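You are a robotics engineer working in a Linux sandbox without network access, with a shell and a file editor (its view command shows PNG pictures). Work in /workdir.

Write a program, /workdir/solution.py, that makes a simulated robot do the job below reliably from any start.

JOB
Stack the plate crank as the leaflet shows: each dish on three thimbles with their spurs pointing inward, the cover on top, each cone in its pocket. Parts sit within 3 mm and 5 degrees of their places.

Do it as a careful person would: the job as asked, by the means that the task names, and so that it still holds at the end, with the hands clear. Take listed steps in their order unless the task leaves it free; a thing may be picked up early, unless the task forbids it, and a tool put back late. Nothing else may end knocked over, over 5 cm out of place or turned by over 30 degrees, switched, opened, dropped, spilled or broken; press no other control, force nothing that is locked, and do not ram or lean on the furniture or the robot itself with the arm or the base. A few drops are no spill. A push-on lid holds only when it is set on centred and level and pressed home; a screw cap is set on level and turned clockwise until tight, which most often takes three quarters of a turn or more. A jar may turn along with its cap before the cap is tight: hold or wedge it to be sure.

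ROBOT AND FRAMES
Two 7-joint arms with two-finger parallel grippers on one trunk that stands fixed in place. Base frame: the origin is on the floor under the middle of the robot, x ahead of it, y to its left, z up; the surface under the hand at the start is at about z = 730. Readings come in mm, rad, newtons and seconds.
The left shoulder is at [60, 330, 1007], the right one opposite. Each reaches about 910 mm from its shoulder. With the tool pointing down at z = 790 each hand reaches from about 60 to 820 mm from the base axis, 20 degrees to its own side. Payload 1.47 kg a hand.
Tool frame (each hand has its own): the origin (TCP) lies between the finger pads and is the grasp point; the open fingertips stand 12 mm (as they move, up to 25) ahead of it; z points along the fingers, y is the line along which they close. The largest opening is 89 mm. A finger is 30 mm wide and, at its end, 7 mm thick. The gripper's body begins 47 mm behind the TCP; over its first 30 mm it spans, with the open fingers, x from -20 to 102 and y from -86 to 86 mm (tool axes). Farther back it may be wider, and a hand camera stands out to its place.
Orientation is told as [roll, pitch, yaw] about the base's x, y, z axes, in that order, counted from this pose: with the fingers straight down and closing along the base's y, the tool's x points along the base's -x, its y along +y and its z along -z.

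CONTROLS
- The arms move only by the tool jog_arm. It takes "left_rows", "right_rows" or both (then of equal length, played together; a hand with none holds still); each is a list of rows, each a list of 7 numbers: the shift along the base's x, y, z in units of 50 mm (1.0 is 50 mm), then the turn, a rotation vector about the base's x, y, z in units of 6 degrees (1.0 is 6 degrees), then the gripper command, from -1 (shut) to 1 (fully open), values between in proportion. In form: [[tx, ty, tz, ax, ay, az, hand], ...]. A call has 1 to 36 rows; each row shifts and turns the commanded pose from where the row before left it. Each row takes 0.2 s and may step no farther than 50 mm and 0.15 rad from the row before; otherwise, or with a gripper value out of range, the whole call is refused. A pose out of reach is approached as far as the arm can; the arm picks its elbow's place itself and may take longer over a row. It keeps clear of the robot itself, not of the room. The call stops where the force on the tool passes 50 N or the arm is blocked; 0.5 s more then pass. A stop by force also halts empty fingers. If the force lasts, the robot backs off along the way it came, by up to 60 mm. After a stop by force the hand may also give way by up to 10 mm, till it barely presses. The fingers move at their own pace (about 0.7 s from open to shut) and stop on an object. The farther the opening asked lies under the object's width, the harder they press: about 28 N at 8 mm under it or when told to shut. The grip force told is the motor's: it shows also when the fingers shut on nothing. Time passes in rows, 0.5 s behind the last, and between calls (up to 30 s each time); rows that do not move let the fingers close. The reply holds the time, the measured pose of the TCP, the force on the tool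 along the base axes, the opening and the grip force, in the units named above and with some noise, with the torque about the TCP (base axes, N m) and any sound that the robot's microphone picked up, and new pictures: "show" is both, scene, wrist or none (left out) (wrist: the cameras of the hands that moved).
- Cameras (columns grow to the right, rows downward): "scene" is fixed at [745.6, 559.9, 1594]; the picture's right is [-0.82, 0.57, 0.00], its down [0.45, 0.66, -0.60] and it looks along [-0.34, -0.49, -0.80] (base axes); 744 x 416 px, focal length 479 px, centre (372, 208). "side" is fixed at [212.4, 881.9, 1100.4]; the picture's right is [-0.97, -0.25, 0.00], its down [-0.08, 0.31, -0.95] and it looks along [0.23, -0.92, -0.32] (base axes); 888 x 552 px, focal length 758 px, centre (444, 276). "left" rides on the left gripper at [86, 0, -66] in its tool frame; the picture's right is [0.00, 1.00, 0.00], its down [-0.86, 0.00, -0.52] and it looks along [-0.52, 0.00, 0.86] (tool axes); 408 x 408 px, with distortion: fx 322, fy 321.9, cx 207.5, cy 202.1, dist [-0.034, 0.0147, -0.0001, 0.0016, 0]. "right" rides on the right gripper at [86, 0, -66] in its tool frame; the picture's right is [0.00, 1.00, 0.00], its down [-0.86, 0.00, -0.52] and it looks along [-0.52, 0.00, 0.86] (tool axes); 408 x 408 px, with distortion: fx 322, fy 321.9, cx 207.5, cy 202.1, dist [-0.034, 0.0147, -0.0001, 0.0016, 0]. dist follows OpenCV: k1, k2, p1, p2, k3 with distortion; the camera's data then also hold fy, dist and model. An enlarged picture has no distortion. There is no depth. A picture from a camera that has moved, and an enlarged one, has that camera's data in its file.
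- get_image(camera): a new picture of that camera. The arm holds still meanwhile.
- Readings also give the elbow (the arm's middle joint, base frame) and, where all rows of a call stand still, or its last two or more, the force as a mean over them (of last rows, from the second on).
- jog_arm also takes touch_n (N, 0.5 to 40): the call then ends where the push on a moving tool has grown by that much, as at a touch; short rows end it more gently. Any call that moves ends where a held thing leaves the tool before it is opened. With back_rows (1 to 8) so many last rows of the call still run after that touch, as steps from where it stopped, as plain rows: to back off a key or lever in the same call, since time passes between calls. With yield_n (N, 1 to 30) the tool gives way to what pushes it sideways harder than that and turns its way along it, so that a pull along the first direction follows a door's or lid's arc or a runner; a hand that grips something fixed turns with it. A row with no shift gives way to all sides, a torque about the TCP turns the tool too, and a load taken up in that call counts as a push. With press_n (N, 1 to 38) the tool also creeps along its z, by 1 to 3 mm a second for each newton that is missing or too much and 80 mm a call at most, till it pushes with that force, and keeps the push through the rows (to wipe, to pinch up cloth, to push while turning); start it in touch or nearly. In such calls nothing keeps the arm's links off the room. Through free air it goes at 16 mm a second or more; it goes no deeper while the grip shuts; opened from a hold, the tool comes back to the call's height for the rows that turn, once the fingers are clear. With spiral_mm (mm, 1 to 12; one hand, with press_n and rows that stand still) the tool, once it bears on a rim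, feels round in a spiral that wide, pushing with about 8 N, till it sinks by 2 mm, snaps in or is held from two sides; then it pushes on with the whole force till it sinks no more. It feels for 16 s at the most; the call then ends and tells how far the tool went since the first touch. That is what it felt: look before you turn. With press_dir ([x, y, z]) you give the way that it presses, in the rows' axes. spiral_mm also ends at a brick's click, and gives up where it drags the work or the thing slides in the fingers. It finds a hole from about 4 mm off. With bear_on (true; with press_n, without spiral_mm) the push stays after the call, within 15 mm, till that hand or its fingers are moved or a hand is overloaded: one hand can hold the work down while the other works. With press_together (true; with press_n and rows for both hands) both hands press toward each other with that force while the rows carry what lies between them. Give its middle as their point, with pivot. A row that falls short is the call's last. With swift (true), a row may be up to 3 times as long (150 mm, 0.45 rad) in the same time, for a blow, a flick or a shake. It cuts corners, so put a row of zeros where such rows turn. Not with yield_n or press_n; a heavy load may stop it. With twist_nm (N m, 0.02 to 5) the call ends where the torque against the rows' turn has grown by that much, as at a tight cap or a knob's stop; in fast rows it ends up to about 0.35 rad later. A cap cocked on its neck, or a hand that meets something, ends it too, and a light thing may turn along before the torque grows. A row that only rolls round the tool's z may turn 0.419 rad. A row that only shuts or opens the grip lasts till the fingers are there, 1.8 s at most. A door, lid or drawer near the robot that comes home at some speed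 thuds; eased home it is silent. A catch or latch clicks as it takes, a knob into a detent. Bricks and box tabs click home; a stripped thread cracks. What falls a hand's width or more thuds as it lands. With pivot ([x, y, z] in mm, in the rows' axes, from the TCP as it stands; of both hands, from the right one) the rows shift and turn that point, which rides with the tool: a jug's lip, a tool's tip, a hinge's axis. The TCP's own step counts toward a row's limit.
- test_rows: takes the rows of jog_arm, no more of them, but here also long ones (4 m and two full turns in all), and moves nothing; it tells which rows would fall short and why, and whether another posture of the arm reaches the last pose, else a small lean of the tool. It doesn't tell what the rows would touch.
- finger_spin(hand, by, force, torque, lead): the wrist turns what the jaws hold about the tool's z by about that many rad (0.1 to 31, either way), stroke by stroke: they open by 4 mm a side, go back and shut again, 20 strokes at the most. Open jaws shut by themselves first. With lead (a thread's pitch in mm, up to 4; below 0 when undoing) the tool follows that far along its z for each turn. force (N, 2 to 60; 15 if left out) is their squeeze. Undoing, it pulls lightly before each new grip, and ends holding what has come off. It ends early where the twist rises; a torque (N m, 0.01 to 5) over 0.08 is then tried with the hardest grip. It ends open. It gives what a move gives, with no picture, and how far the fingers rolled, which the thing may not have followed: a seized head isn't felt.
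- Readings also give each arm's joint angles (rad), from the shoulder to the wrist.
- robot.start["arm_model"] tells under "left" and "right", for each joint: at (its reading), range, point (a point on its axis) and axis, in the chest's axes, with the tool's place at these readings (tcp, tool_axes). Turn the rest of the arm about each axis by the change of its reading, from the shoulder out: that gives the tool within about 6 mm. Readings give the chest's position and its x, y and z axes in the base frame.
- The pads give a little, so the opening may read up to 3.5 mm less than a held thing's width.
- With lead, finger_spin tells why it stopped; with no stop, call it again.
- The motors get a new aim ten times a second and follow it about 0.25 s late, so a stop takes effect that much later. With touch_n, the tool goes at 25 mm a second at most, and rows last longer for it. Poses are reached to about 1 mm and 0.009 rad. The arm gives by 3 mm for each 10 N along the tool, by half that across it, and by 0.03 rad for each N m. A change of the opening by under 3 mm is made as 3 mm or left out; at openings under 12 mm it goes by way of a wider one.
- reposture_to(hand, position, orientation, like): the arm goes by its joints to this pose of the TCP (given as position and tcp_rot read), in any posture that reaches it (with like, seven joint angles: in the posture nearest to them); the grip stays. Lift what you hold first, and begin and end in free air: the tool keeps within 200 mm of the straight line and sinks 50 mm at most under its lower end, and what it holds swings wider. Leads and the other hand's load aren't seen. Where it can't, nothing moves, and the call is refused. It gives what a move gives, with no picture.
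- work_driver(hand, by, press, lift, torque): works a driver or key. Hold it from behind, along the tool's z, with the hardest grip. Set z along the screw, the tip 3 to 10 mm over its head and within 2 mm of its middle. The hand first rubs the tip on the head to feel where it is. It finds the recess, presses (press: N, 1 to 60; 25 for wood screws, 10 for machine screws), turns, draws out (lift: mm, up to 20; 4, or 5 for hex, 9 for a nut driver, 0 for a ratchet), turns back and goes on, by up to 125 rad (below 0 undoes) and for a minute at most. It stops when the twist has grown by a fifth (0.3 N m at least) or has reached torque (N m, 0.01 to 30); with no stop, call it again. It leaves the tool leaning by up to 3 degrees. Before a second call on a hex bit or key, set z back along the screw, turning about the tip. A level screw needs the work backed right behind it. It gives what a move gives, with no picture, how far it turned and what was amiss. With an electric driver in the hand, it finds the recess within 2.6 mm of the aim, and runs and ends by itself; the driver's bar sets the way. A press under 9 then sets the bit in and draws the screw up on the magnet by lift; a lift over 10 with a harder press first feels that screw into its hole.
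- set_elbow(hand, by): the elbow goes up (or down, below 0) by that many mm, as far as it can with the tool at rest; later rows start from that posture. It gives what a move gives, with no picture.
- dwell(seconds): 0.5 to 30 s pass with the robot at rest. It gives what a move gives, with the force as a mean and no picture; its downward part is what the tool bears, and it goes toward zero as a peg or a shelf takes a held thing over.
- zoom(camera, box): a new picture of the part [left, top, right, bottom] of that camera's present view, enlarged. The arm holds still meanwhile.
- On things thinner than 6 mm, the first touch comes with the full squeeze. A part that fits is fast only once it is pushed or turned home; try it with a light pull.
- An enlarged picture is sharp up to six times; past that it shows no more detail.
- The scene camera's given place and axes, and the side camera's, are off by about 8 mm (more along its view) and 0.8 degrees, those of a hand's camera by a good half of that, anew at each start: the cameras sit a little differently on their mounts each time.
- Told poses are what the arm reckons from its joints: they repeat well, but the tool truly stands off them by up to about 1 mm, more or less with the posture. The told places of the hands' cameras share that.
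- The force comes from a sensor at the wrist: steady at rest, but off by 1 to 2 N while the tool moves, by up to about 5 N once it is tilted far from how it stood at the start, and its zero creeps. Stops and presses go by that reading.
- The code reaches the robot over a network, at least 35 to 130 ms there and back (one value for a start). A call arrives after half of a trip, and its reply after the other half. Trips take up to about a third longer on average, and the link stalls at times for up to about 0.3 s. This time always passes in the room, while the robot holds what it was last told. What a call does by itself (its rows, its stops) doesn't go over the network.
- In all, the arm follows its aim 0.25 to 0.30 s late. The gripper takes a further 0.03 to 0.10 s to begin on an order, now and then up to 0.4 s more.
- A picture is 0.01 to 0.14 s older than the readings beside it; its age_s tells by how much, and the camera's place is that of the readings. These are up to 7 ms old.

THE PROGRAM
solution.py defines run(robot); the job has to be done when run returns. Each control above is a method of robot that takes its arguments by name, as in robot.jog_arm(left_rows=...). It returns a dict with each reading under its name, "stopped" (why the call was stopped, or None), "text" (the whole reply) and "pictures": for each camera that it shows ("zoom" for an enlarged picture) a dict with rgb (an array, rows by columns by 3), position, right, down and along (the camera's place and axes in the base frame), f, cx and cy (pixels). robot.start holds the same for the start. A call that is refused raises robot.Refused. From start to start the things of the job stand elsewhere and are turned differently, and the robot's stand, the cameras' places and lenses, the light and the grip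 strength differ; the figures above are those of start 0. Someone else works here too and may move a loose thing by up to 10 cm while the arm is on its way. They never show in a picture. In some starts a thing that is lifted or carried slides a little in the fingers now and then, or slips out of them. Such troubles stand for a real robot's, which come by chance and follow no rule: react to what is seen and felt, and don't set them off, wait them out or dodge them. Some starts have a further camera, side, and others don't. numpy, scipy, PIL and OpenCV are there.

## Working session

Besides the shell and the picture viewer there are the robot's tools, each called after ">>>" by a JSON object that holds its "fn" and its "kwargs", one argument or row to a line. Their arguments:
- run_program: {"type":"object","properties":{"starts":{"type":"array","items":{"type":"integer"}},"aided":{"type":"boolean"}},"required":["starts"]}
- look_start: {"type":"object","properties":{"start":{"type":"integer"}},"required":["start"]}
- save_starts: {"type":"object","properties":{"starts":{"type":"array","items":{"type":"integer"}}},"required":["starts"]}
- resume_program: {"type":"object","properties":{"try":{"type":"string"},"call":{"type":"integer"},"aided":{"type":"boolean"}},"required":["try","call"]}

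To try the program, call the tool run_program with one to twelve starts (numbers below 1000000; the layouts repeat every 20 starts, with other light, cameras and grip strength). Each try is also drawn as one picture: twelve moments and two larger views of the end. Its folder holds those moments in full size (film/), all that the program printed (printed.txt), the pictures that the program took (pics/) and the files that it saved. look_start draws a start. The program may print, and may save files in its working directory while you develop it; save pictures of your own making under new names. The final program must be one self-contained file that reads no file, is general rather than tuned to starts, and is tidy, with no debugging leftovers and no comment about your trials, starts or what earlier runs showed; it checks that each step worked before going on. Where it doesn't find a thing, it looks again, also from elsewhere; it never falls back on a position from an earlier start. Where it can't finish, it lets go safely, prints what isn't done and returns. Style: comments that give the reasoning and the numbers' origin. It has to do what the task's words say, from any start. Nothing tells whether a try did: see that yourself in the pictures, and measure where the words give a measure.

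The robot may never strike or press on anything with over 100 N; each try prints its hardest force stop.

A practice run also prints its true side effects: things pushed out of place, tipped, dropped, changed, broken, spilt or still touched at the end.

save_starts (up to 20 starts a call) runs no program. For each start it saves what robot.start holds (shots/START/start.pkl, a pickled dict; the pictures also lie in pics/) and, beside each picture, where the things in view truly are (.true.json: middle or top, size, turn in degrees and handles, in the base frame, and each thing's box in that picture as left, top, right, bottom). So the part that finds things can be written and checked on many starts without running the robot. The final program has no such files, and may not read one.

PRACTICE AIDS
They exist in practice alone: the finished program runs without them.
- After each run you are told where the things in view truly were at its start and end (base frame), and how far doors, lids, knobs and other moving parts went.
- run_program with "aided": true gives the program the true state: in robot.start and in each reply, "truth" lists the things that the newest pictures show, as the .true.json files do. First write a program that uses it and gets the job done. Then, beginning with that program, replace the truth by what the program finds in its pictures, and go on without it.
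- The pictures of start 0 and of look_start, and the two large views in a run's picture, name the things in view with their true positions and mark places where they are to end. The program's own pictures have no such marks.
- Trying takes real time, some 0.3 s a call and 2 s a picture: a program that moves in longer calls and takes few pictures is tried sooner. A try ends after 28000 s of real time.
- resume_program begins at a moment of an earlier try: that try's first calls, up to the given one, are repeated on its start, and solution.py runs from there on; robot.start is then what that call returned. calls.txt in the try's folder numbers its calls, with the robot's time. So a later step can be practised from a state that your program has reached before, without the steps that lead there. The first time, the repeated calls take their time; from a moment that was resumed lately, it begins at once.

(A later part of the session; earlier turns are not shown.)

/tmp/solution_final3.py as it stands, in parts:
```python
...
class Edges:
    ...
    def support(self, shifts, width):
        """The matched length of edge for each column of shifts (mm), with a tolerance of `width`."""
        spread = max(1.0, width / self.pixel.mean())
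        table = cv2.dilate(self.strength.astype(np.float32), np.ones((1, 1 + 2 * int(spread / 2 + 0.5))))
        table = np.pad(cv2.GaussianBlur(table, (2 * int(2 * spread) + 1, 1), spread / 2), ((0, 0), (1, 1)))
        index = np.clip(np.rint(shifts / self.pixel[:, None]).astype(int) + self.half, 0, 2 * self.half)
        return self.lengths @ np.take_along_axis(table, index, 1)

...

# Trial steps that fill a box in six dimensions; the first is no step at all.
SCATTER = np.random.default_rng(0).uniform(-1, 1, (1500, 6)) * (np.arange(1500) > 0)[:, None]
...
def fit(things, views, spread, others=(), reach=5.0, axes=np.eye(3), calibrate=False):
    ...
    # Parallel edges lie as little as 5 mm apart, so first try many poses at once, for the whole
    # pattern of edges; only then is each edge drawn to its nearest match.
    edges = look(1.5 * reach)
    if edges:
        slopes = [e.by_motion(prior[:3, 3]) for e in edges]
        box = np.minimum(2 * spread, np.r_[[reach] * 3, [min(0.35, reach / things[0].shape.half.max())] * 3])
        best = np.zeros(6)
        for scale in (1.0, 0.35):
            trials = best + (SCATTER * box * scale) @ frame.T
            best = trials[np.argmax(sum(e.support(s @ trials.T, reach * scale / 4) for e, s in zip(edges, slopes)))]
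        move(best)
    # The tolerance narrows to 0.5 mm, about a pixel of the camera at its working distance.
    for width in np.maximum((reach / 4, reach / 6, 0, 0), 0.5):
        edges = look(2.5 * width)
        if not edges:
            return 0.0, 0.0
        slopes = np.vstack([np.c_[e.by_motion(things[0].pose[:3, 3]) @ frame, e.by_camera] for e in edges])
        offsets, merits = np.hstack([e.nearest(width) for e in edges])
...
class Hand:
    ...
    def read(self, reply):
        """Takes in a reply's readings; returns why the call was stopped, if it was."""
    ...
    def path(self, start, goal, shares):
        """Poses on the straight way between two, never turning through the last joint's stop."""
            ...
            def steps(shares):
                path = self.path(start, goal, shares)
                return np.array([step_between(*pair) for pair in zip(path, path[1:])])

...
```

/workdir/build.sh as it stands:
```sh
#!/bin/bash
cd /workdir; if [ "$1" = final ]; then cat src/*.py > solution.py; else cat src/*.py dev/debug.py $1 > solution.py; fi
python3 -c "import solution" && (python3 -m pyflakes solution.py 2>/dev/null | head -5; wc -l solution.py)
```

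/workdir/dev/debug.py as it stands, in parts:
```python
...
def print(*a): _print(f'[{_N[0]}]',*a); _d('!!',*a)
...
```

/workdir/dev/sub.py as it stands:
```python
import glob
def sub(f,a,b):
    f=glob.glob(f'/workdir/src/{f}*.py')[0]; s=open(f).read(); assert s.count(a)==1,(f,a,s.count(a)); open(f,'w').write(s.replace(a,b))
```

```bash
cd /workdir && python3 - <<'EOF'
exec(open('dev/sub.py').read())
sub('30',"# Trial steps that fill a box in six dimensions; the first is no step at all.","# Steps that fill a box in six dimensions; the first is no step at all.")
sub('30',"""            trials = best + (SCATTER * box * scale) @ frame.T
            best = trials[np.argmax(sum(e.support(s @ trials.T, reach * scale / 4) for e, s in zip(edges, slopes)))]""","""            steps = best + (SCATTER * box * scale) @ frame.T
            best = steps[np.argmax(sum(e.support(s @ steps.T, reach * scale / 4) for e, s in zip(edges, slopes)))]""")
EOF
./build.sh final && awk 'length>120' solution.py; cp solution.py /tmp/solution_final3.py; md5sum solution.py
```

```text
1920 solution.py
dc32ee7405d77eca02097eb41479a0d5  solution.py
```

>>> {"fn": "run_program", "kwargs": {
  "starts": [200,201,202,203,204,205,206,207,208,209]
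}}

```text
start 200: the program ran to its end; ended at 915 s after 568 calls; force stops 0; side effects: none; picture: runs/050_start200/film.png
truly, at the start (base frame, mm): crank base middle [466.0, -35.0, 754.0], turned -90.0 degrees; kiln thimble middle [376.0, -196.0, 761.0], turned 95.0 degrees; kiln thimble middle [453.0, -201.0, 761.0], turned 132.0 degrees; kiln thimble middle [541.0, -159.0, 761.0], turned 118.0 degrees; glazed dish middle [379.0, 321.0, 750.0], turned -54.0 degrees; kiln thimble middle [352.0, -288.0, 761.0], turned 169.0 degrees; kiln thimble middle [592.0, -229.0, 761.0], turned -114.0 degrees; kiln thimble middle [469.0, -285.0, 761.0], turned 169.0 degrees; glazed dish middle [515.0, 155.0, 750.0], turned -90.0 degrees; kiln thimble middle [589.0, -347.0, 761.0], turned 171.0 degrees; kiln thimble middle [674.0, -374.0, 761.0], turned -115.0 degrees; kiln thimble middle [654.0, -290.0, 761.0], turned 19.0 degrees; glazed dish middle [390.0, 155.0, 750.0], turned -90.0 degrees; kiln thimble middle [466.0, -356.0, 761.0], turned 71.0 degrees; kiln thimble middle [452.0, -415.0, 761.0], turned 115.0 degrees; kiln thimble middle [403.0, -295.0, 761.0], turned 171.0 degrees
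truly, at the end (base frame, mm): crank base middle [467.0, -35.0, 754.0], turned -90.0 degrees; kiln thimble middle [457.0, 8.0, 777.0], turned -151.0 degrees; kiln thimble middle [530.0, -35.0, 777.0], turned 89.0 degrees; kiln thimble middle [457.0, -77.0, 777.0], turned -30.0 degrees; glazed dish middle [481.0, -35.0, 775.0], turned -160.0 degrees; kiln thimble middle [457.0, -76.0, 837.0], turned -29.0 degrees; kiln thimble middle [457.0, -77.0, 807.0], turned -30.0 degrees; kiln thimble middle [531.0, -35.0, 807.0], turned 90.0 degrees; glazed dish middle [482.0, -35.0, 805.0], turned -120.0 degrees; kiln thimble middle [458.0, 8.0, 837.0], turned -150.0 degrees; kiln thimble middle [457.0, 7.0, 867.0], turned -150.0 degrees; kiln thimble middle [531.0, -35.0, 837.0], turned 89.0 degrees; glazed dish middle [482.0, -35.0, 835.0], turned -76.0 degrees; kiln thimble middle [457.0, -77.0, 867.0], turned -30.0 degrees; kiln thimble middle [531.0, -35.0, 867.0], turned 90.0 degrees; kiln thimble middle [457.0, 8.0, 807.0], turned -150.0 degrees
The crank is stacked.

start 201: the program ran to its end; ended at 824 s after 540 calls; force stops 0; side effects: none; picture: runs/050_start201/film.png
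truly, at the start (base frame, mm): crank base middle [375.0, 40.0, 754.0], turned 93.0 degrees; kiln thimble middle [245.0, -158.0, 761.0], turned 16.0 degrees; kiln thimble middle [383.0, -91.0, 761.0], turned -19.0 degrees; kiln thimble middle [266.0, -88.0, 761.0], turned 95.0 degrees; glazed dish middle [267.0, 408.0, 750.0], turned 108.0 degrees; kiln thimble middle [297.0, -219.0, 761.0], turned 39.0 degrees; kiln thimble middle [355.0, -224.0, 761.0], turned 143.0 degrees; kiln thimble middle [458.0, -222.0, 761.0], turned 43.0 degrees; glazed dish middle [415.0, 205.0, 750.0], turned -90.0 degrees; kiln thimble middle [277.0, -293.0, 761.0], turned 117.0 degrees; kiln thimble middle [366.0, -317.0, 761.0], turned 118.0 degrees; kiln thimble middle [475.0, -372.0, 761.0], turned 77.0 degrees; glazed dish middle [290.0, 205.0, 750.0], turned -90.0 degrees; kiln thimble middle [567.0, -304.0, 761.0], turned 158.0 degrees; kiln thimble middle [280.0, -383.0, 761.0], turned 134.0 degrees; kiln thimble middle [557.0, -389.0, 761.0], turned 78.0 degrees
truly, at the end (base frame, mm): crank base middle [376.0, 40.0, 754.0], turned 93.0 degrees; kiln thimble middle [387.0, -2.0, 777.0], turned 34.0 degrees; kiln thimble middle [384.0, 83.0, 777.0], turned 152.0 degrees; kiln thimble middle [312.0, 38.0, 777.0], turned -87.0 degrees; glazed dish middle [362.0, 40.0, 775.0], turned 115.0 degrees; kiln thimble middle [313.0, 38.0, 807.0], turned -87.0 degrees; kiln thimble middle [385.0, 83.0, 807.0], turned 153.0 degrees; kiln thimble middle [388.0, -2.0, 807.0], turned 32.0 degrees; glazed dish middle [362.0, 40.0, 805.0], turned -179.0 degrees; kiln thimble middle [385.0, 83.0, 837.0], turned 153.0 degrees; kiln thimble middle [313.0, 39.0, 837.0], turned -87.0 degrees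; kiln thimble middle [313.0, 38.0, 867.0], turned -87.0 degrees; glazed dish middle [362.0, 40.0, 835.0], turned -163.0 degrees; kiln thimble middle [388.0, -2.0, 837.0], turned 33.0 degrees; kiln thimble middle [384.0, 83.0, 867.0], turned 152.0 degrees; kiln thimble middle [388.0, -1.0, 867.0], turned 32.0 degrees
The crank is stacked.

start 202: the program ran to its end; ended at 893 s after 567 calls; force stops 0; side effects: none; picture: runs/050_start202/film.png
truly, at the start (base frame, mm): crank base middle [417.0, -185.0, 754.0], turned -90.0 degrees; kiln thimble middle [319.0, -329.0, 761.0], turned 140.0 degrees; kiln thimble middle [430.0, -365.0, 761.0], turned 27.0 degrees; kiln thimble middle [498.0, -370.0, 761.0], turned 96.0 degrees; glazed dish middle [285.0, 110.0, 750.0], turned 180.0 degrees; kiln thimble middle [327.0, -419.0, 761.0], turned 106.0 degrees; kiln thimble middle [405.0, -424.0, 761.0], turned 143.0 degrees; kiln thimble middle [478.0, -423.0, 761.0], turned 130.0 degrees; glazed dish middle [465.0, 5.0, 750.0], turned -90.0 degrees; kiln thimble middle [625.0, -480.0, 761.0], turned -79.0 degrees; kiln thimble middle [323.0, -556.0, 761.0], turned 140.0 degrees; kiln thimble middle [463.0, -492.0, 761.0], turned -158.0 degrees; glazed dish middle [340.0, 5.0, 750.0], turned -90.0 degrees; kiln thimble middle [588.0, -575.0, 761.0], turned -109.0 degrees; kiln thimble middle [330.0, -471.0, 761.0], turned 49.0 degrees; kiln thimble middle [452.0, -576.0, 761.0], turned 177.0 degrees
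truly, at the end (base frame, mm): crank base middle [494.0, -214.0, 754.0], turned -90.0 degrees; kiln thimble middle [486.0, -256.0, 807.0], turned -29.0 degrees; kiln thimble middle [558.0, -213.0, 777.0], turned 90.0 degrees; kiln thimble middle [485.0, -256.0, 777.0], turned -30.0 degrees; glazed dish middle [509.0, -213.0, 775.0], turned 61.0 degrees; kiln thimble middle [485.0, -171.0, 807.0], turned -149.0 degrees; kiln thimble middle [559.0, -214.0, 807.0], turned 91.0 degrees; kiln thimble middle [485.0, -171.0, 777.0], turned -150.0 degrees; glazed dish middle [509.0, -214.0, 805.0], turned -151.0 degrees; kiln thimble middle [559.0, -214.0, 837.0], turned 90.0 degrees; kiln thimble middle [485.0, -172.0, 867.0], turned -150.0 degrees; kiln thimble middle [486.0, -256.0, 837.0], turned -30.0 degrees; glazed dish middle [509.0, -214.0, 835.0], turned -75.0 degrees; kiln thimble middle [559.0, -213.0, 867.0], turned 90.0 degrees; kiln thimble middle [485.0, -171.0, 837.0], turned -149.0 degrees; kiln thimble middle [485.0, -256.0, 867.0], turned -29.0 degrees
Looking again: the base is not where it was seen.
The crank is stacked.

start 203: the program ran to its end; ended at 778 s after 538 calls; force stops 0; side effects: none; picture: runs/050_start203/film.png
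truly, at the start (base frame, mm): crank base middle [454.0, -105.0, 754.0], turned -7.0 degrees; kiln thimble middle [355.0, -343.0, 761.0], turned 145.0 degrees; kiln thimble middle [373.0, -284.0, 761.0], turned 82.0 degrees; kiln thimble middle [597.0, -172.0, 761.0], turned -118.0 degrees; glazed dish middle [382.0, 233.0, 750.0], turned 90.0 degrees; kiln thimble middle [405.0, -359.0, 761.0], turned -7.0 degrees; kiln thimble middle [475.0, -363.0, 761.0], turned 12.0 degrees; kiln thimble middle [535.0, -302.0, 761.0], turned 143.0 degrees; glazed dish middle [524.0, 58.0, 750.0], turned -91.0 degrees; kiln thimble middle [374.0, -436.0, 761.0], turned 116.0 degrees; kiln thimble middle [506.0, -439.0, 761.0], turned 172.0 degrees; kiln thimble middle [627.0, -540.0, 761.0], turned 152.0 degrees; glazed dish middle [399.0, 61.0, 750.0], turned -91.0 degrees; kiln thimble middle [556.0, -435.0, 761.0], turned 160.0 degrees; kiln thimble middle [662.0, -460.0, 761.0], turned -104.0 degrees; kiln thimble middle [339.0, -515.0, 761.0], turned 163.0 degrees
truly, at the end (base frame, mm): crank base middle [454.0, -104.0, 754.0], turned -7.0 degrees; kiln thimble middle [495.0, -119.0, 807.0], turned 53.0 degrees; kiln thimble middle [463.0, -41.0, 777.0], turned 173.0 degrees; kiln thimble middle [495.0, -119.0, 777.0], turned 53.0 degrees; glazed dish middle [456.0, -90.0, 775.0], turned 24.0 degrees; kiln thimble middle [412.0, -109.0, 807.0], turned -67.0 degrees; kiln thimble middle [463.0, -41.0, 807.0], turned 173.0 degrees; kiln thimble middle [411.0, -109.0, 777.0], turned -67.0 degrees; glazed dish middle [456.0, -89.0, 805.0], turned -144.0 degrees; kiln thimble middle [463.0, -41.0, 837.0], turned 172.0 degrees; kiln thimble middle [495.0, -119.0, 837.0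], turned 53.0 degrees; kiln thimble middle [411.0, -108.0, 867.0], turned -67.0 degrees; glazed dish middle [456.0, -90.0, 835.0], turned -98.0 degrees; kiln thimble middle [411.0, -109.0, 837.0], turned -67.0 degrees; kiln thimble middle [495.0, -119.0, 867.0], turned 53.0 degrees; kiln thimble middle [463.0, -41.0, 867.0], turned 172.0 degrees
The crank is stacked.

start 204: the program ran to its end; ended at 879 s after 556 calls; force stops 0; side effects: none; picture: runs/050_start204/film.png
truly, at the start (base frame, mm): crank base middle [495.0, -95.0, 754.0], turned 21.0 degrees; kiln thimble middle [426.0, -246.0, 761.0], turned 95.0 degrees; kiln thimble middle [637.0, -69.0, 761.0], turned -178.0 degrees; kiln thimble middle [585.0, -320.0, 761.0], turned -168.0 degrees; glazed dish middle [431.0, 301.0, 750.0], turned 8.0 degrees; kiln thimble middle [647.0, -296.0, 761.0], turned -119.0 degrees; kiln thimble middle [501.0, -282.0, 761.0], turned 173.0 degrees; kiln thimble middle [483.0, -339.0, 761.0], turned 157.0 degrees; glazed dish middle [565.0, 105.0, 750.0], turned -90.0 degrees; kiln thimble middle [411.0, -376.0, 761.0], turned 151.0 degrees; kiln thimble middle [507.0, -405.0, 761.0], turned 103.0 degrees; kiln thimble middle [558.0, -412.0, 761.0], turned -169.0 degrees; glazed dish middle [440.0, 105.0, 750.0], turned -90.0 degrees; kiln thimble middle [411.0, -472.0, 761.0], turned -132.0 degrees; kiln thimble middle [652.0, -350.0, 761.0], turned -140.0 degrees; kiln thimble middle [602.0, -437.0, 761.0], turned -168.0 degrees
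truly, at the end (base frame, mm): crank base middle [496.0, -95.0, 754.0], turned 21.0 degrees; kiln thimble middle [472.0, -36.0, 777.0], turned -159.0 degrees; kiln thimble middle [539.0, -90.0, 777.0], turned 82.0 degrees; kiln thimble middle [539.0, -90.0, 807.0], turned 80.0 degrees; glazed dish middle [491.0, -82.0, 775.0], turned 0.0 degrees; kiln thimble middle [460.0, -120.0, 807.0], turned -39.0 degrees; kiln thimble middle [460.0, -120.0, 777.0], turned -38.0 degrees; kiln thimble middle [472.0, -36.0, 807.0], turned -158.0 degrees; glazed dish middle [491.0, -82.0, 805.0], turned -23.0 degrees; kiln thimble middle [539.0, -91.0, 837.0], turned 82.0 degrees; kiln thimble middle [460.0, -120.0, 837.0], turned -39.0 degrees; kiln thimble middle [539.0, -90.0, 867.0], turned 81.0 degrees; glazed dish middle [491.0, -83.0, 835.0], turned -175.0 degrees; kiln thimble middle [460.0, -120.0, 867.0], turned -39.0 degrees; kiln thimble middle [473.0, -37.0, 837.0], turned -158.0 degrees; kiln thimble middle [473.0, -37.0, 867.0], turned -158.0 degrees
The crank is stacked.

start 205: the program ran to its end; ended at 825 s after 548 calls; force stops 0; side effects: none; picture: runs/050_start205/film.png
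truly, at the start (base frame, mm): crank base middle [366.0, -85.0, 754.0], turned -90.0 degrees; kiln thimble middle [415.0, -220.0, 761.0], turned 8.0 degrees; kiln thimble middle [353.0, -251.0, 761.0], turned 132.0 degrees; kiln thimble middle [486.0, -217.0, 761.0], turned -135.0 degrees; glazed dish middle [257.0, 261.0, 750.0], turned -89.0 degrees; kiln thimble middle [292.0, -297.0, 761.0], turned 115.0 degrees; kiln thimble middle [375.0, -316.0, 761.0], turned 90.0 degrees; kiln thimble middle [438.0, -308.0, 761.0], turned 63.0 degrees; glazed dish middle [415.0, 105.0, 750.0], turned -90.0 degrees; kiln thimble middle [277.0, -393.0, 761.0], turned 117.0 degrees; kiln thimble middle [463.0, -443.0, 761.0], turned 130.0 degrees; kiln thimble middle [549.0, -381.0, 761.0], turned -22.0 degrees; glazed dish middle [301.0, 98.0, 750.0], turned -173.0 degrees; kiln thimble middle [239.0, -479.0, 761.0], turned -122.0 degrees; kiln thimble middle [353.0, -440.0, 761.0], turned -52.0 degrees; kiln thimble middle [439.0, -376.0, 761.0], turned 165.0 degrees
truly, at the end (base frame, mm): crank base middle [366.0, -85.0, 754.0], turned -90.0 degrees; kiln thimble middle [356.0, -127.0, 777.0], turned -30.0 degrees; kiln thimble middle [357.0, -43.0, 777.0], turned -150.0 degrees; kiln thimble middle [430.0, -85.0, 777.0], turned 90.0 degrees; glazed dish middle [382.0, -85.0, 775.0], turned -60.0 degrees; kiln thimble middle [356.0, -127.0, 807.0], turned -30.0 degrees; kiln thimble middle [430.0, -84.0, 807.0], turned 89.0 degrees; kiln thimble middle [357.0, -42.0, 807.0], turned -151.0 degrees; glazed dish middle [381.0, -85.0, 805.0], turned -46.0 degrees; kiln thimble middle [430.0, -84.0, 837.0], turned 90.0 degrees; kiln thimble middle [430.0, -85.0, 867.0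], turned 91.0 degrees; kiln thimble middle [358.0, -43.0, 837.0], turned -150.0 degrees; glazed dish middle [381.0, -86.0, 835.0], turned -159.0 degrees; kiln thimble middle [358.0, -43.0, 867.0], turned -150.0 degrees; kiln thimble middle [357.0, -128.0, 867.0], turned -31.0 degrees; kiln thimble middle [356.0, -127.0, 837.0], turned -29.0 degrees
The crank is stacked.

start 206: the program ran to its end; ended at 962 s after 617 calls; force stops 0; side effects: none; picture: runs/050_start206/film.png
truly, at the start (base frame, mm): crank base middle [416.0, -85.0, 754.0], turned -90.0 degrees; kiln thimble middle [322.0, -271.0, 761.0], turned -113.0 degrees; kiln thimble middle [410.0, -226.0, 761.0], turned -128.0 degrees; kiln thimble middle [481.0, -220.0, 761.0], turned 55.0 degrees; glazed dish middle [327.0, 261.0, 750.0], turned 134.0 degrees; kiln thimble middle [421.0, -329.0, 761.0], turned -107.0 degrees; kiln thimble middle [544.0, -178.0, 761.0], turned -154.0 degrees; kiln thimble middle [495.0, -301.0, 761.0], turned 134.0 degrees; glazed dish middle [590.0, 43.0, 750.0], turned 23.0 degrees; kiln thimble middle [288.0, -433.0, 761.0], turned 153.0 degrees; kiln thimble middle [400.0, -408.0, 761.0], turned 78.0 degrees; kiln thimble middle [308.0, -364.0, 761.0], turned 46.0 degrees; glazed dish middle [340.0, 105.0, 750.0], turned -90.0 degrees; kiln thimble middle [323.0, -491.0, 761.0], turned -164.0 degrees; kiln thimble middle [402.0, -465.0, 761.0], turned 115.0 degrees; kiln thimble middle [547.0, -460.0, 761.0], turned 58.0 degrees
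truly, at the end (base frame, mm): crank base middle [416.0, -85.0, 754.0], turned -90.0 degrees; kiln thimble middle [407.0, -128.0, 807.0], turned -30.0 degrees; kiln thimble middle [407.0, -128.0, 777.0], turned -30.0 degrees; kiln thimble middle [406.0, -42.0, 777.0], turned -149.0 degrees; glazed dish middle [430.0, -84.0, 775.0], turned 118.0 degrees; kiln thimble middle [479.0, -84.0, 807.0], turned 90.0 degrees; kiln thimble middle [480.0, -85.0, 777.0], turned 91.0 degrees; kiln thimble middle [406.0, -43.0, 807.0], turned -150.0 degrees; glazed dish middle [431.0, -84.0, 805.0], turned 38.0 degrees; kiln thimble middle [406.0, -43.0, 837.0], turned -150.0 degrees; kiln thimble middle [480.0, -84.0, 837.0], turned 90.0 degrees; kiln thimble middle [407.0, -127.0, 837.0], turned -30.0 degrees; glazed dish middle [431.0, -85.0, 835.0], turned 167.0 degrees; kiln thimble middle [407.0, -43.0, 867.0], turned -150.0 degrees; kiln thimble middle [406.0, -127.0, 867.0], turned -30.0 degrees; kiln thimble middle [480.0, -84.0, 867.0], turned 89.0 degrees
The blue dish stopped 5.8 mm above its seat; aiming again.
Trying again: the thimble isn't where it was seen.
Trying again: the left hand ended 0 mm from its goal (stopped in row 2 (left hand): the held thing left the tool; the commanded pose is now the measured one).
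The crank is stacked.

start 207: the program ran to its end; ended at 879 s after 555 calls; force stops 0; side effects: none; picture: runs/050_start207/film.png
truly, at the start (base frame, mm): crank base middle [542.0, -58.0, 754.0], turned -176.0 degrees; kiln thimble middle [403.0, -33.0, 761.0], turned 156.0 degrees; kiln thimble middle [359.0, -205.0, 761.0], turned 56.0 degrees; kiln thimble middle [426.0, -235.0, 761.0], turned 15.0 degrees; glazed dish middle [390.0, 235.0, 750.0], turned -90.0 degrees; kiln thimble middle [354.0, -97.0, 761.0], turned 4.0 degrees; kiln thimble middle [515.0, -243.0, 761.0], turned 91.0 degrees; kiln thimble middle [401.0, -143.0, 761.0], turned 173.0 degrees; glazed dish middle [515.0, 105.0, 750.0], turned -90.0 degrees; kiln thimble middle [381.0, -377.0, 761.0], turned 162.0 degrees; kiln thimble middle [491.0, -492.0, 761.0], turned 162.0 degrees; kiln thimble middle [654.0, -387.0, 761.0], turned 95.0 degrees; glazed dish middle [390.0, 105.0, 750.0], turned -90.0 degrees; kiln thimble middle [404.0, -481.0, 761.0], turned 178.0 degrees; kiln thimble middle [514.0, -346.0, 761.0], turned 18.0 degrees; kiln thimble middle [559.0, -433.0, 761.0], turned -160.0 degrees
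truly, at the end (base frame, mm): crank base middle [542.0, -58.0, 754.0], turned -176.0 degrees; kiln thimble middle [498.0, -51.0, 777.0], turned -116.0 degrees; kiln thimble middle [584.0, -46.0, 867.0], turned 125.0 degrees; kiln thimble middle [547.0, -122.0, 807.0], turned 4.0 degrees; glazed dish middle [542.0, -73.0, 775.0], turned -146.0 degrees; kiln thimble middle [498.0, -51.0, 807.0], turned -116.0 degrees; kiln thimble middle [583.0, -45.0, 777.0], turned 122.0 degrees; kiln thimble middle [546.0, -121.0, 777.0], turned 4.0 degrees; glazed dish middle [542.0, -73.0, 805.0], turned -101.0 degrees; kiln thimble middle [499.0, -51.0, 837.0], turned -116.0 degrees; kiln thimble middle [500.0, -51.0, 867.0], turned -116.0 degrees; kiln thimble middle [547.0, -122.0, 837.0], turned 4.0 degrees; glazed dish middle [542.0, -73.0, 835.0], turned 121.0 degrees; kiln thimble middle [547.0, -122.0, 867.0], turned 5.0 degrees; kiln thimble middle [583.0, -45.0, 807.0], turned 124.0 degrees; kiln thimble middle [583.0, -45.0, 837.0], turned 124.0 degrees
The thimble stopped 5.2 mm above its seat; aiming again.
The crank is stacked.

start 208: the program ran to its end; ended at 494 s after 307 calls; force stops 0; side effects: none; picture: runs/050_start208/film.png
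truly, at the start (base frame, mm): crank base middle [496.0, -13.0, 754.0], turned 92.0 degrees; kiln thimble middle [426.0, -196.0, 761.0], turned 95.0 degrees; kiln thimble middle [501.0, -169.0, 761.0], turned -69.0 degrees; kiln thimble middle [598.0, -173.0, 761.0], turned 144.0 degrees; glazed dish middle [427.0, 309.0, 750.0], turned -81.0 degrees; kiln thimble middle [426.0, -269.0, 761.0], turned 106.0 degrees; kiln thimble middle [505.0, -274.0, 761.0], turned 143.0 degrees; kiln thimble middle [644.0, -72.0, 761.0], turned 179.0 degrees; glazed dish middle [679.0, 144.0, 750.0], turned -5.0 degrees; kiln thimble middle [385.0, -347.0, 761.0], turned 35.0 degrees; kiln thimble middle [486.0, -336.0, 761.0], turned 168.0 degrees; kiln thimble middle [698.0, -444.0, 761.0], turned 123.0 degrees; glazed dish middle [440.0, 155.0, 750.0], turned -90.0 degrees; kiln thimble middle [623.0, -359.0, 761.0], turned -6.0 degrees; kiln thimble middle [721.0, -292.0, 761.0], turned -70.0 degrees; kiln thimble middle [523.0, -441.0, 761.0], turned 129.0 degrees
truly, at the end (base frame, mm): crank base middle [496.0, -13.0, 754.0], turned 92.0 degrees; kiln thimble middle [508.0, -54.0, 777.0], turned 32.0 degrees; kiln thimble middle [504.0, 29.0, 777.0], turned 153.0 degrees; kiln thimble middle [598.0, -173.0, 761.0], turned 144.0 degrees; glazed dish middle [427.0, 309.0, 750.0], turned -81.0 degrees; kiln thimble middle [426.0, -269.0, 761.0], turned 106.0 degrees; kiln thimble middle [505.0, -274.0, 761.0], turned 143.0 degrees; kiln thimble middle [432.0, -15.0, 777.0], turned -87.0 degrees; glazed dish middle [679.0, 144.0, 750.0], turned -5.0 degrees; kiln thimble middle [385.0, -347.0, 761.0], turned 35.0 degrees; kiln thimble middle [486.0, -336.0, 761.0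], turned 168.0 degrees; kiln thimble middle [698.0, -444.0, 761.0], turned 123.0 degrees; glazed dish middle [440.0, 155.0, 750.0], turned -90.0 degrees; kiln thimble middle [623.0, -359.0, 761.0], turned -6.0 degrees; kiln thimble middle [721.0, -292.0, 761.0], turned -70.0 degrees; kiln thimble middle [523.0, -441.0, 761.0], turned 129.0 degrees
Stopping: no blue dish can be found. Not done: blue dish, thimble, thimble, thimble, green dish, thimble, thimble, thimble, pink dish, thimble, thimble, thimble, white dish, cover, orange cone, yellow cone, purple cone

start 209: the program ran to its end; ended at 947 s after 579 calls; force stops 0; side effects: none; picture: runs/050_start209/film.png
truly, at the start (base frame, mm): crank base middle [456.0, -170.0, 754.0], turned -80.0 degrees; kiln thimble middle [314.0, -321.0, 761.0], turned 178.0 degrees; kiln thimble middle [403.0, -310.0, 761.0], turned 133.0 degrees; kiln thimble middle [476.0, -307.0, 761.0], turned 120.0 degrees; glazed dish middle [328.0, 273.0, 750.0], turned 99.0 degrees; kiln thimble middle [326.0, -379.0, 761.0], turned 107.0 degrees; kiln thimble middle [405.0, -383.0, 761.0], turned 144.0 degrees; kiln thimble middle [478.0, -381.0, 761.0], turned 131.0 degrees; glazed dish middle [564.0, 1.0, 750.0], turned -172.0 degrees; kiln thimble middle [328.0, -452.0, 761.0], turned 118.0 degrees; kiln thimble middle [398.0, -446.0, 761.0], turned 128.0 degrees; kiln thimble middle [593.0, -503.0, 761.0], turned -70.0 degrees; glazed dish middle [349.0, 13.0, 750.0], turned -74.0 degrees; kiln thimble middle [329.0, -526.0, 761.0], turned 129.0 degrees; kiln thimble middle [432.0, -533.0, 761.0], turned 96.0 degrees; kiln thimble middle [534.0, -535.0, 761.0], turned -62.0 degrees
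truly, at the end (base frame, mm): crank base middle [456.0, -170.0, 754.0], turned -80.0 degrees; kiln thimble middle [453.0, -214.0, 807.0], turned -21.0 degrees; kiln thimble middle [519.0, -160.0, 777.0], turned 100.0 degrees; kiln thimble middle [453.0, -213.0, 777.0], turned -21.0 degrees; glazed dish middle [471.0, -168.0, 775.0], turned 153.0 degrees; kiln thimble middle [440.0, -130.0, 807.0], turned -140.0 degrees; kiln thimble middle [520.0, -160.0, 807.0], turned 100.0 degrees; kiln thimble middle [440.0, -129.0, 777.0], turned -140.0 degrees; glazed dish middle [471.0, -168.0, 805.0], turned 167.0 degrees; kiln thimble middle [519.0, -160.0, 837.0], turned 101.0 degrees; kiln thimble middle [453.0, -214.0, 837.0], turned -21.0 degrees; kiln thimble middle [440.0, -130.0, 837.0], turned -141.0 degrees; glazed dish middle [470.0, -168.0, 835.0], turned -95.0 degrees; kiln thimble middle [441.0, -130.0, 867.0], turned -141.0 degrees; kiln thimble middle [453.0, -214.0, 867.0], turned -21.0 degrees; kiln thimble middle [519.0, -160.0, 867.0], turned 100.0 degrees
The crank is stacked.
```

```bash
cd /workdir && python3 - <<'EOF'
import cv2,numpy as np,glob
fs=sorted(glob.glob('runs/050_start208/pics/*_zoom.png'), key=lambda f:int(f.split('/')[-1].split('_')[0]))
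print(len(fs))
T=[]
for k,f in enumerate(fs[:20]):
    im=cv2.resize(cv2.imread(f),(390,390),interpolation=cv2.INTER_AREA); cv2.putText(im,str(k),(4,16),0,.6,(0,255,255),1); T.append(im)
cv2.imwrite('pics/b.png',np.vstack([np.hstack(T[i:i+5]) for i in range(0,20,5)]))
EOF
sed -n 1,100p runs/050_start208/calls.txt | cut -c1-110 | grep -n zoom | head -30; cat dev/lib.py | head -60
```

```text
58
7:7 15.8 s zoom
10:10 18.8 s zoom
13:13 21.7 s zoom
16:16 24.5 s zoom
20:20 28.5 s zoom
25:25 33.6 s zoom
36:36 51.1 s zoom
39:39 55.2 s zoom
42:42 60.3 s zoom
46:46 65.9 s zoom
49:49 73.4 s zoom
56:56 86.7 s zoom
59:59 89.6 s zoom
62:62 92.5 s zoom
68:68 98.3 s zoom
77:77 113.1 s zoom
80:80 117.2 s zoom
83:83 122.4 s zoom
87:87 127.7 s zoom
92:92 151.0 s zoom
100:100 164.3 s zoom
import glob,pickle,json,sys,time,os
from PIL import Image
for _f in sorted(glob.glob('/workdir/src/*.py')): exec(compile(open(_f).read(),_f,'exec'))
def truth(s):
    t=json.load(open(glob.glob(f'/workdir/shots/{s%20}/pics/*scene.true.json')[0])); t=t if isinstance(t,list) else t.get('things',t)
    out=[]
    for o in t:
        c=np.array(o['centre']); a=o['yaw']+90
        if 'base' in o['name']: out.append(Thing('base',flat(c[0],c[1],742,a-180)@pose((-14.5,0,0))))
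        elif 'thimble' in o['name']: out.append(Thing('thimble',flat(c[0],c[1],742,a)@pose((-9,0,0))))
        else: out.append(Thing('dish',flat(c[0],c[1],742,0)))
    return out
def overlay(view,things,sc=1.0,label='',others=()):
    im=cv2.resize(view.rgb,None,fx=sc,fy=sc,interpolation=cv2.INTER_CUBIC if sc>=1 else cv2.INTER_AREA)
    m=cv2.resize(view.usable,im.shape[1::-1])>.5; im[cv2.morphologyEx(m.astype(np.uint8),cv2.MORPH_GRADIENT,np.ones((2,2)))>0]=(255,0,255)
    if things:
        e=Edges(view,things,others,1.25)
        if e.count:
            for u,w in zip((view.project(e.points)+.5)*sc-.5,e.nearest(.5)[1]): cv2.circle(im,tuple(np.round(u*16).astype(int).tolist()),11,(0,255,255) if w>.3 else (255,0,0),-1,cv2.LINE_AA,4)
    cv2.putText(im,label,(4,14),0,.45,(255,255,0),1); return im
def mont(ims,n,out='/workdir/pics/a.png'):
    ims=list(ims)
    while len(ims)%n: ims.append(0*ims[0])
    Image.fromarray(np.vstack([np.hstack(ims[i:i+n]) for i in range(0,len(ims),n)])).save(out)
def ps(T): return f'({T[0,3]:.1f},{T[1,3]:.1f},{T[2,3]:.1f}) yaw {yaw_of(T):.1f} tilt {tilt_of(T):.1f}'
class FakeHand:
    def __init__(s,d): s.__dict__.update(d); s.opening=89; s.mount_doubt=1.5; s.lens=dict(f=322); s.offset=np.array([0,0,d.get('rise',0)]) if 'offset' not in d else d['offset']; s.cast=d.get('cast',np.zeros(2))
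def mkview(h,v):
    C=v['told_tool']@h.told_mount; h.pose=pose(h.offset)@v['told_tool']
    return View(h,dict(rgb=v['rgb'],f=v['f'],cx=v['centre'][0]+.5,cy=v['centre'][1]+.5,position=C[:3,3],right=C[:3,0],down=C[:3,1],along=C[:3,2]))
SURV=[22,23,24,26,27,30,31,32,34,37,38,39]
def survey(s):
    d=pickle.load(open(glob.glob(f'/workdir/runs/010_start{s}/survey.pkl')[0],'rb')); out={}
    off=d['right']['base'][:3,3]-d['left']['base'][:3,3]
    for side,n in (('right',6),('left',4)):
        h=FakeHand(d[side]['hand'])
        if side=='left':
            for v in d[side]['V']: v['told_tool']=pose(off)@v['told_tool']
        V=[mkview(h,v) for v in d[side]['V']]; out[side]=V[:n]; out[side+'_cal']=V[n:n+4]; out[side+'_leaf']=V[-1]
    out['base']=Thing('base',d['right']['base']); out['all']=out['right']+out['left']; return out
def mosaic(views,z=750,xs=(180,850),ys=(-700,560)):
    X,Y=np.meshgrid(np.arange(xs[1],xs[0],-1.),np.arange(ys[1],ys[0],-1.),indexing='ij'); P=np.stack([X,Y,0*X+z],-1)
    best=np.full(X.shape,1e9); out=np.zeros(X.shape+(3,),np.uint8)
    for v in views:
        uv=v.project(P); d=np.where(sample(v.usable,uv)>.99,norm(P-v.camera[:3,3],axis=-1),1e10); m=d<best; out[m]=sample(v.rgb,uv)[m]; best[m]=d[m]
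    return out
def load(run):
    d=pickle.load(open(glob.glob(f'/workdir/runs/{run}*/debug.pkl')[0],'rb')); d['dir']=glob.glob(f'/workdir/runs/{run}*')[0]
    d['pics']=sorted(glob.glob(d['dir']+'/pics/*_zoom.png'),key=lambda p:int(os.path.basename(p).split('_')[0]))[-len(d['views']):]; return d
def getview(d,n):
    v=dict(d['views'][n]); v['rgb']=np.array(Image.open(d['pics'][n]).convert('RGB'))
    h=FakeHand(dict(mount=v['mount'],told_mount=v['told_mount'],offset=v['offset'],cast=v['cast'])); h.opening=v['opening']; h.mount_doubt=1
    return mkview(h,v)
def show(run,ns,cols=3,size=600,raw=False):
    d=load(run); ims=[]
    for n in ns:
        v=getview(d,n); L=[l for l in d['log'] if l[1]==n]; last={}
        for l in L: last[l[0]]=l
        things=[Thing(k,p) for l in last.values() for k,p in l[3]]
        sc=size/v.rgb.shape[0]
```

View /workdir/pics/b.png

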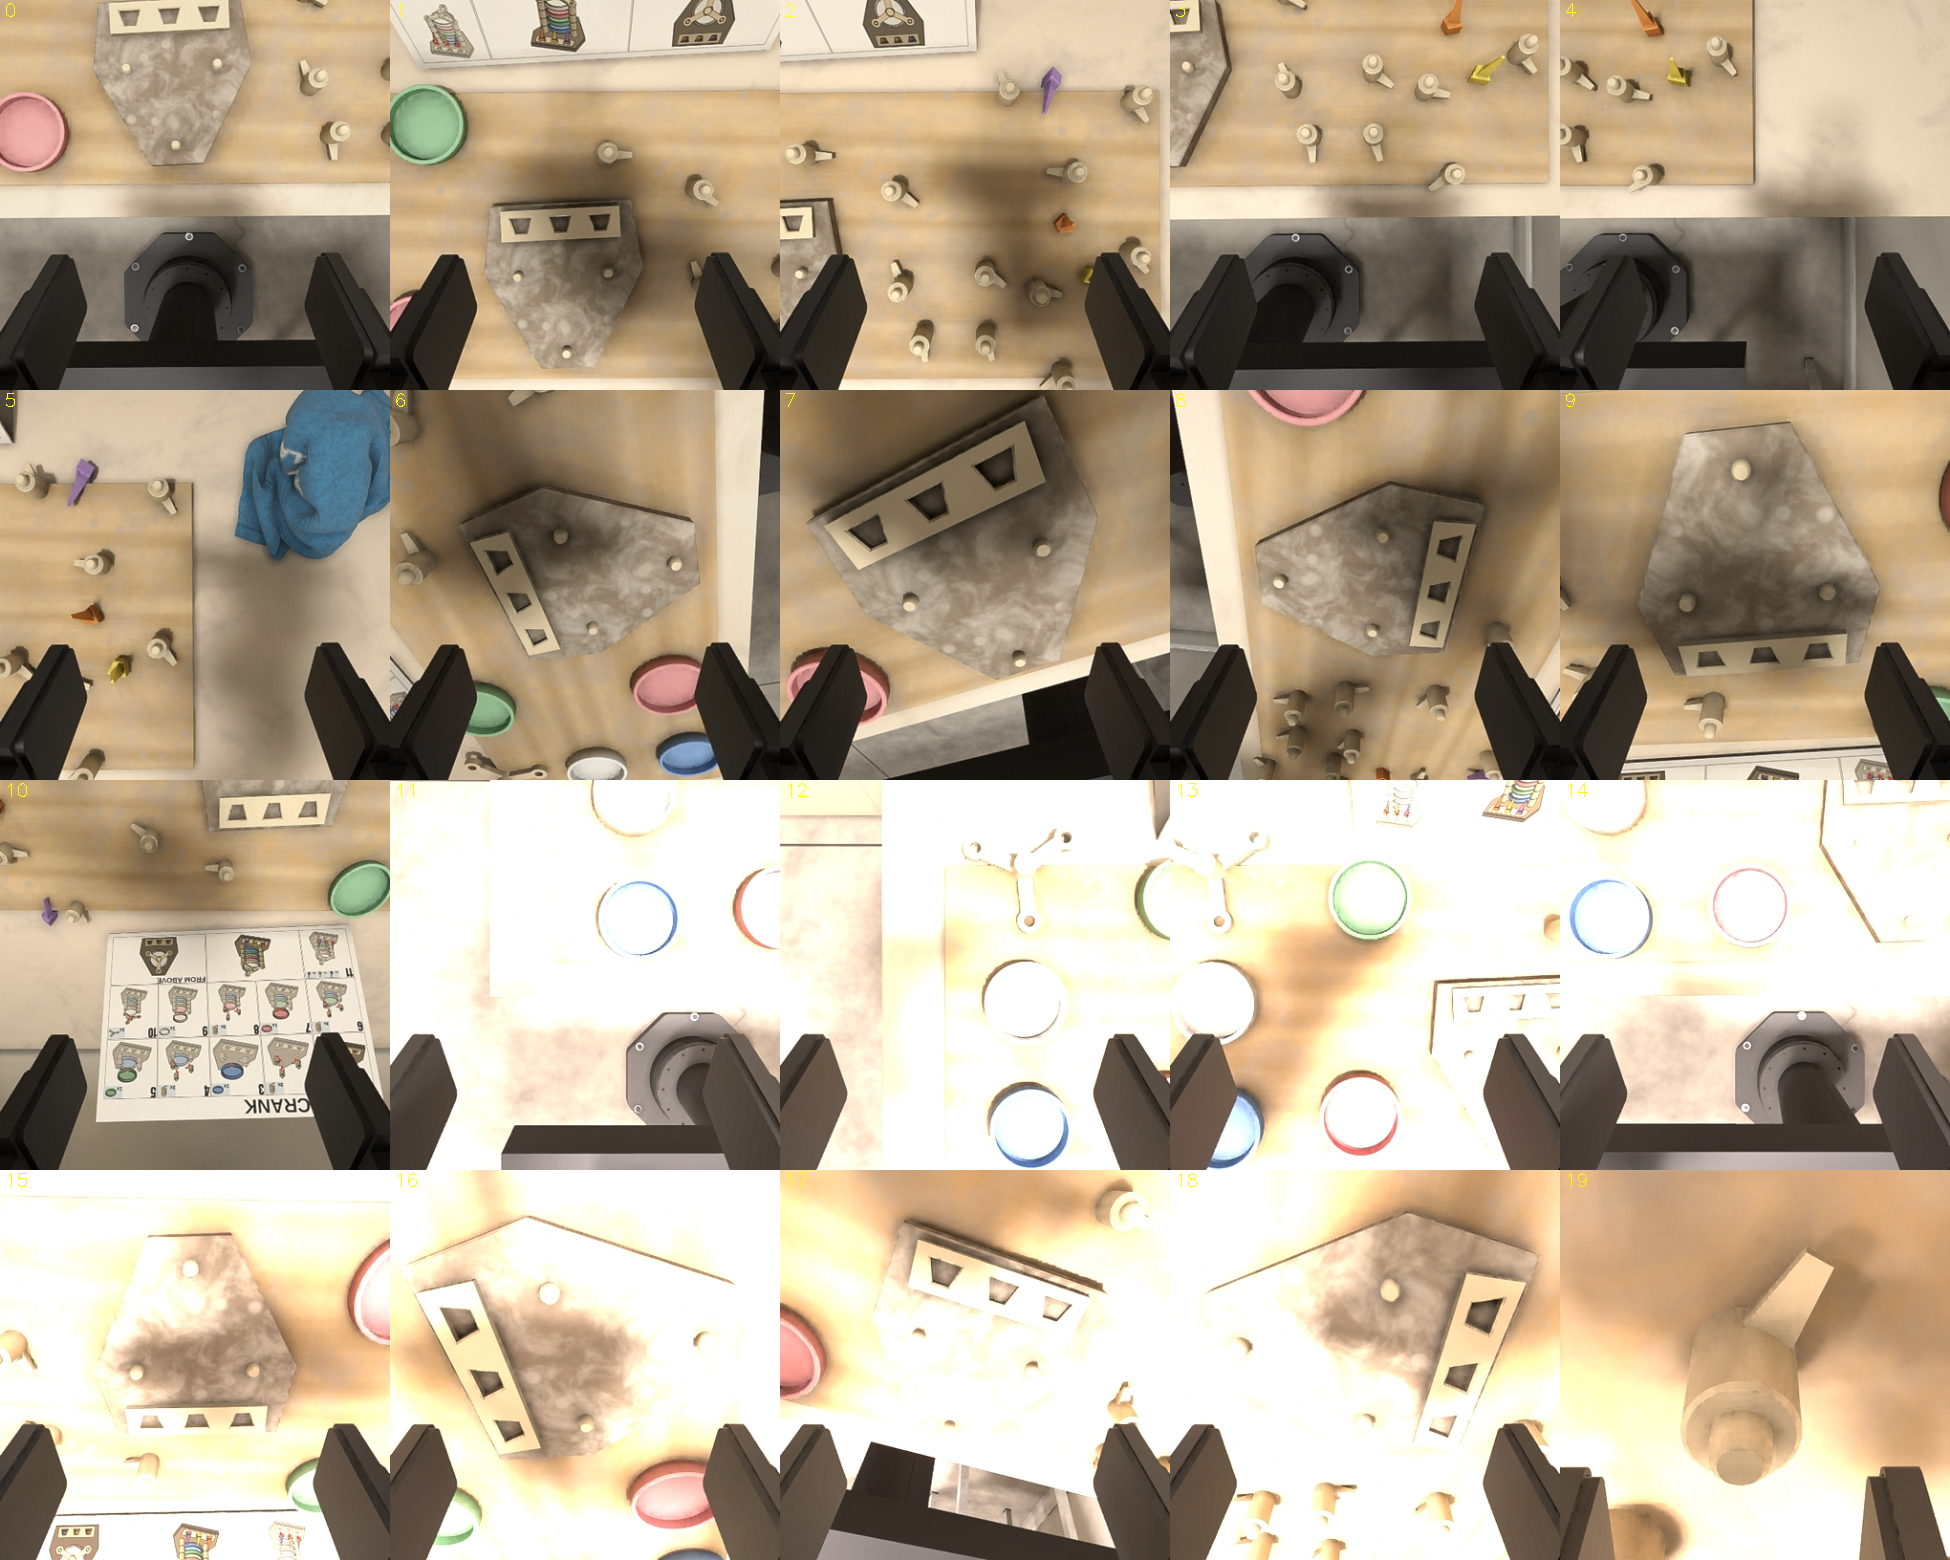

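```bash
cd /workdir && ls runs/050_start208/pics | head -8; cat runs/050_start208/pics/000_left.json; echo; python3 - <<'EOF'
import cv2,numpy as np,glob,os
rows=[]
for r in sorted(glob.glob('runs/*_start*')):
    if not os.path.exists(r+'/pics/000_left.png'): continue
    s=int(r.split('start')[1])
    if any(x[0]==s for x in rows): continue
    o=[s]
    for c in ('left','right'):
        im=cv2.imread(f'{r}/pics/000_{c}.png'); o+=[im.mean(),(im.max(2)>=253).mean()]
    rows.append(o)
a=np.array(rows); np.set_printoptions(suppress=True,precision=2,linewidth=200)
print(len(a)); print(a[np.argsort(-np.maximum(a[:,2],a[:,4]))][:12]); print(np.percentile(a[:,[1,3]],[0,10,50,90,100],axis=0))
T=[cv2.imread(f'runs/050_start{s}/pics/000_{c}.png') for s in (208,209) for c in ('left','right')]
T2=[cv2.imread(f'runs/048_start{s}/pics/000_{c}.png') for s in (168,150) for c in ('left','right')]
cv2.imwrite('pics/b.png',np.vstack([np.hstack(T),np.hstack(T2)]))
EOF
```

```text
000_left.json
000_left.png
000_right.json
000_right.png
000_scene.json
000_scene.png
000_side.json
000_side.png
{"position": [305.7, 243.4, 1120.3], "right": [0.0003, 1.0, 0.0001], "down": [0.8569, -0.0003, 0.5156], "along": [0.5156, -0.0001, -0.8569], "f": 322.0, "cx": 207.5, "cy": 202.1, "fy": 321.9, "dist": [-0.034, 0.0147, -0.0001, 0.0016, 0], "model": "radial", "age_s": 0.025}
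130
[[208.   228.04   0.82 141.74   0.  ]
 [ 64.   131.7    0.   186.96   0.42]
 [  6.   190.26   0.26 138.78   0.  ]
 [126.   166.31   0.07 174.16   0.22]
 [148.   171.06   0.07 146.31   0.  ]
 [144.   147.37   0.04 123.52   0.  ]
 [124.   139.03   0.03 123.5    0.  ]
 [140.   148.32   0.   162.16   0.02]
 [202.   156.06   0.02 142.26   0.  ]
 [ 55.   145.38   0.01 146.44   0.02]
 [ 53.   148.17   0.02  93.61   0.  ]
 [205.   163.31   0.01 145.44   0.  ]]
[[ 99.77  75.62]
 [112.29 108.56]
 [129.39 124.78]
 [148.43 145.46]
 [228.04 186.96]]
```

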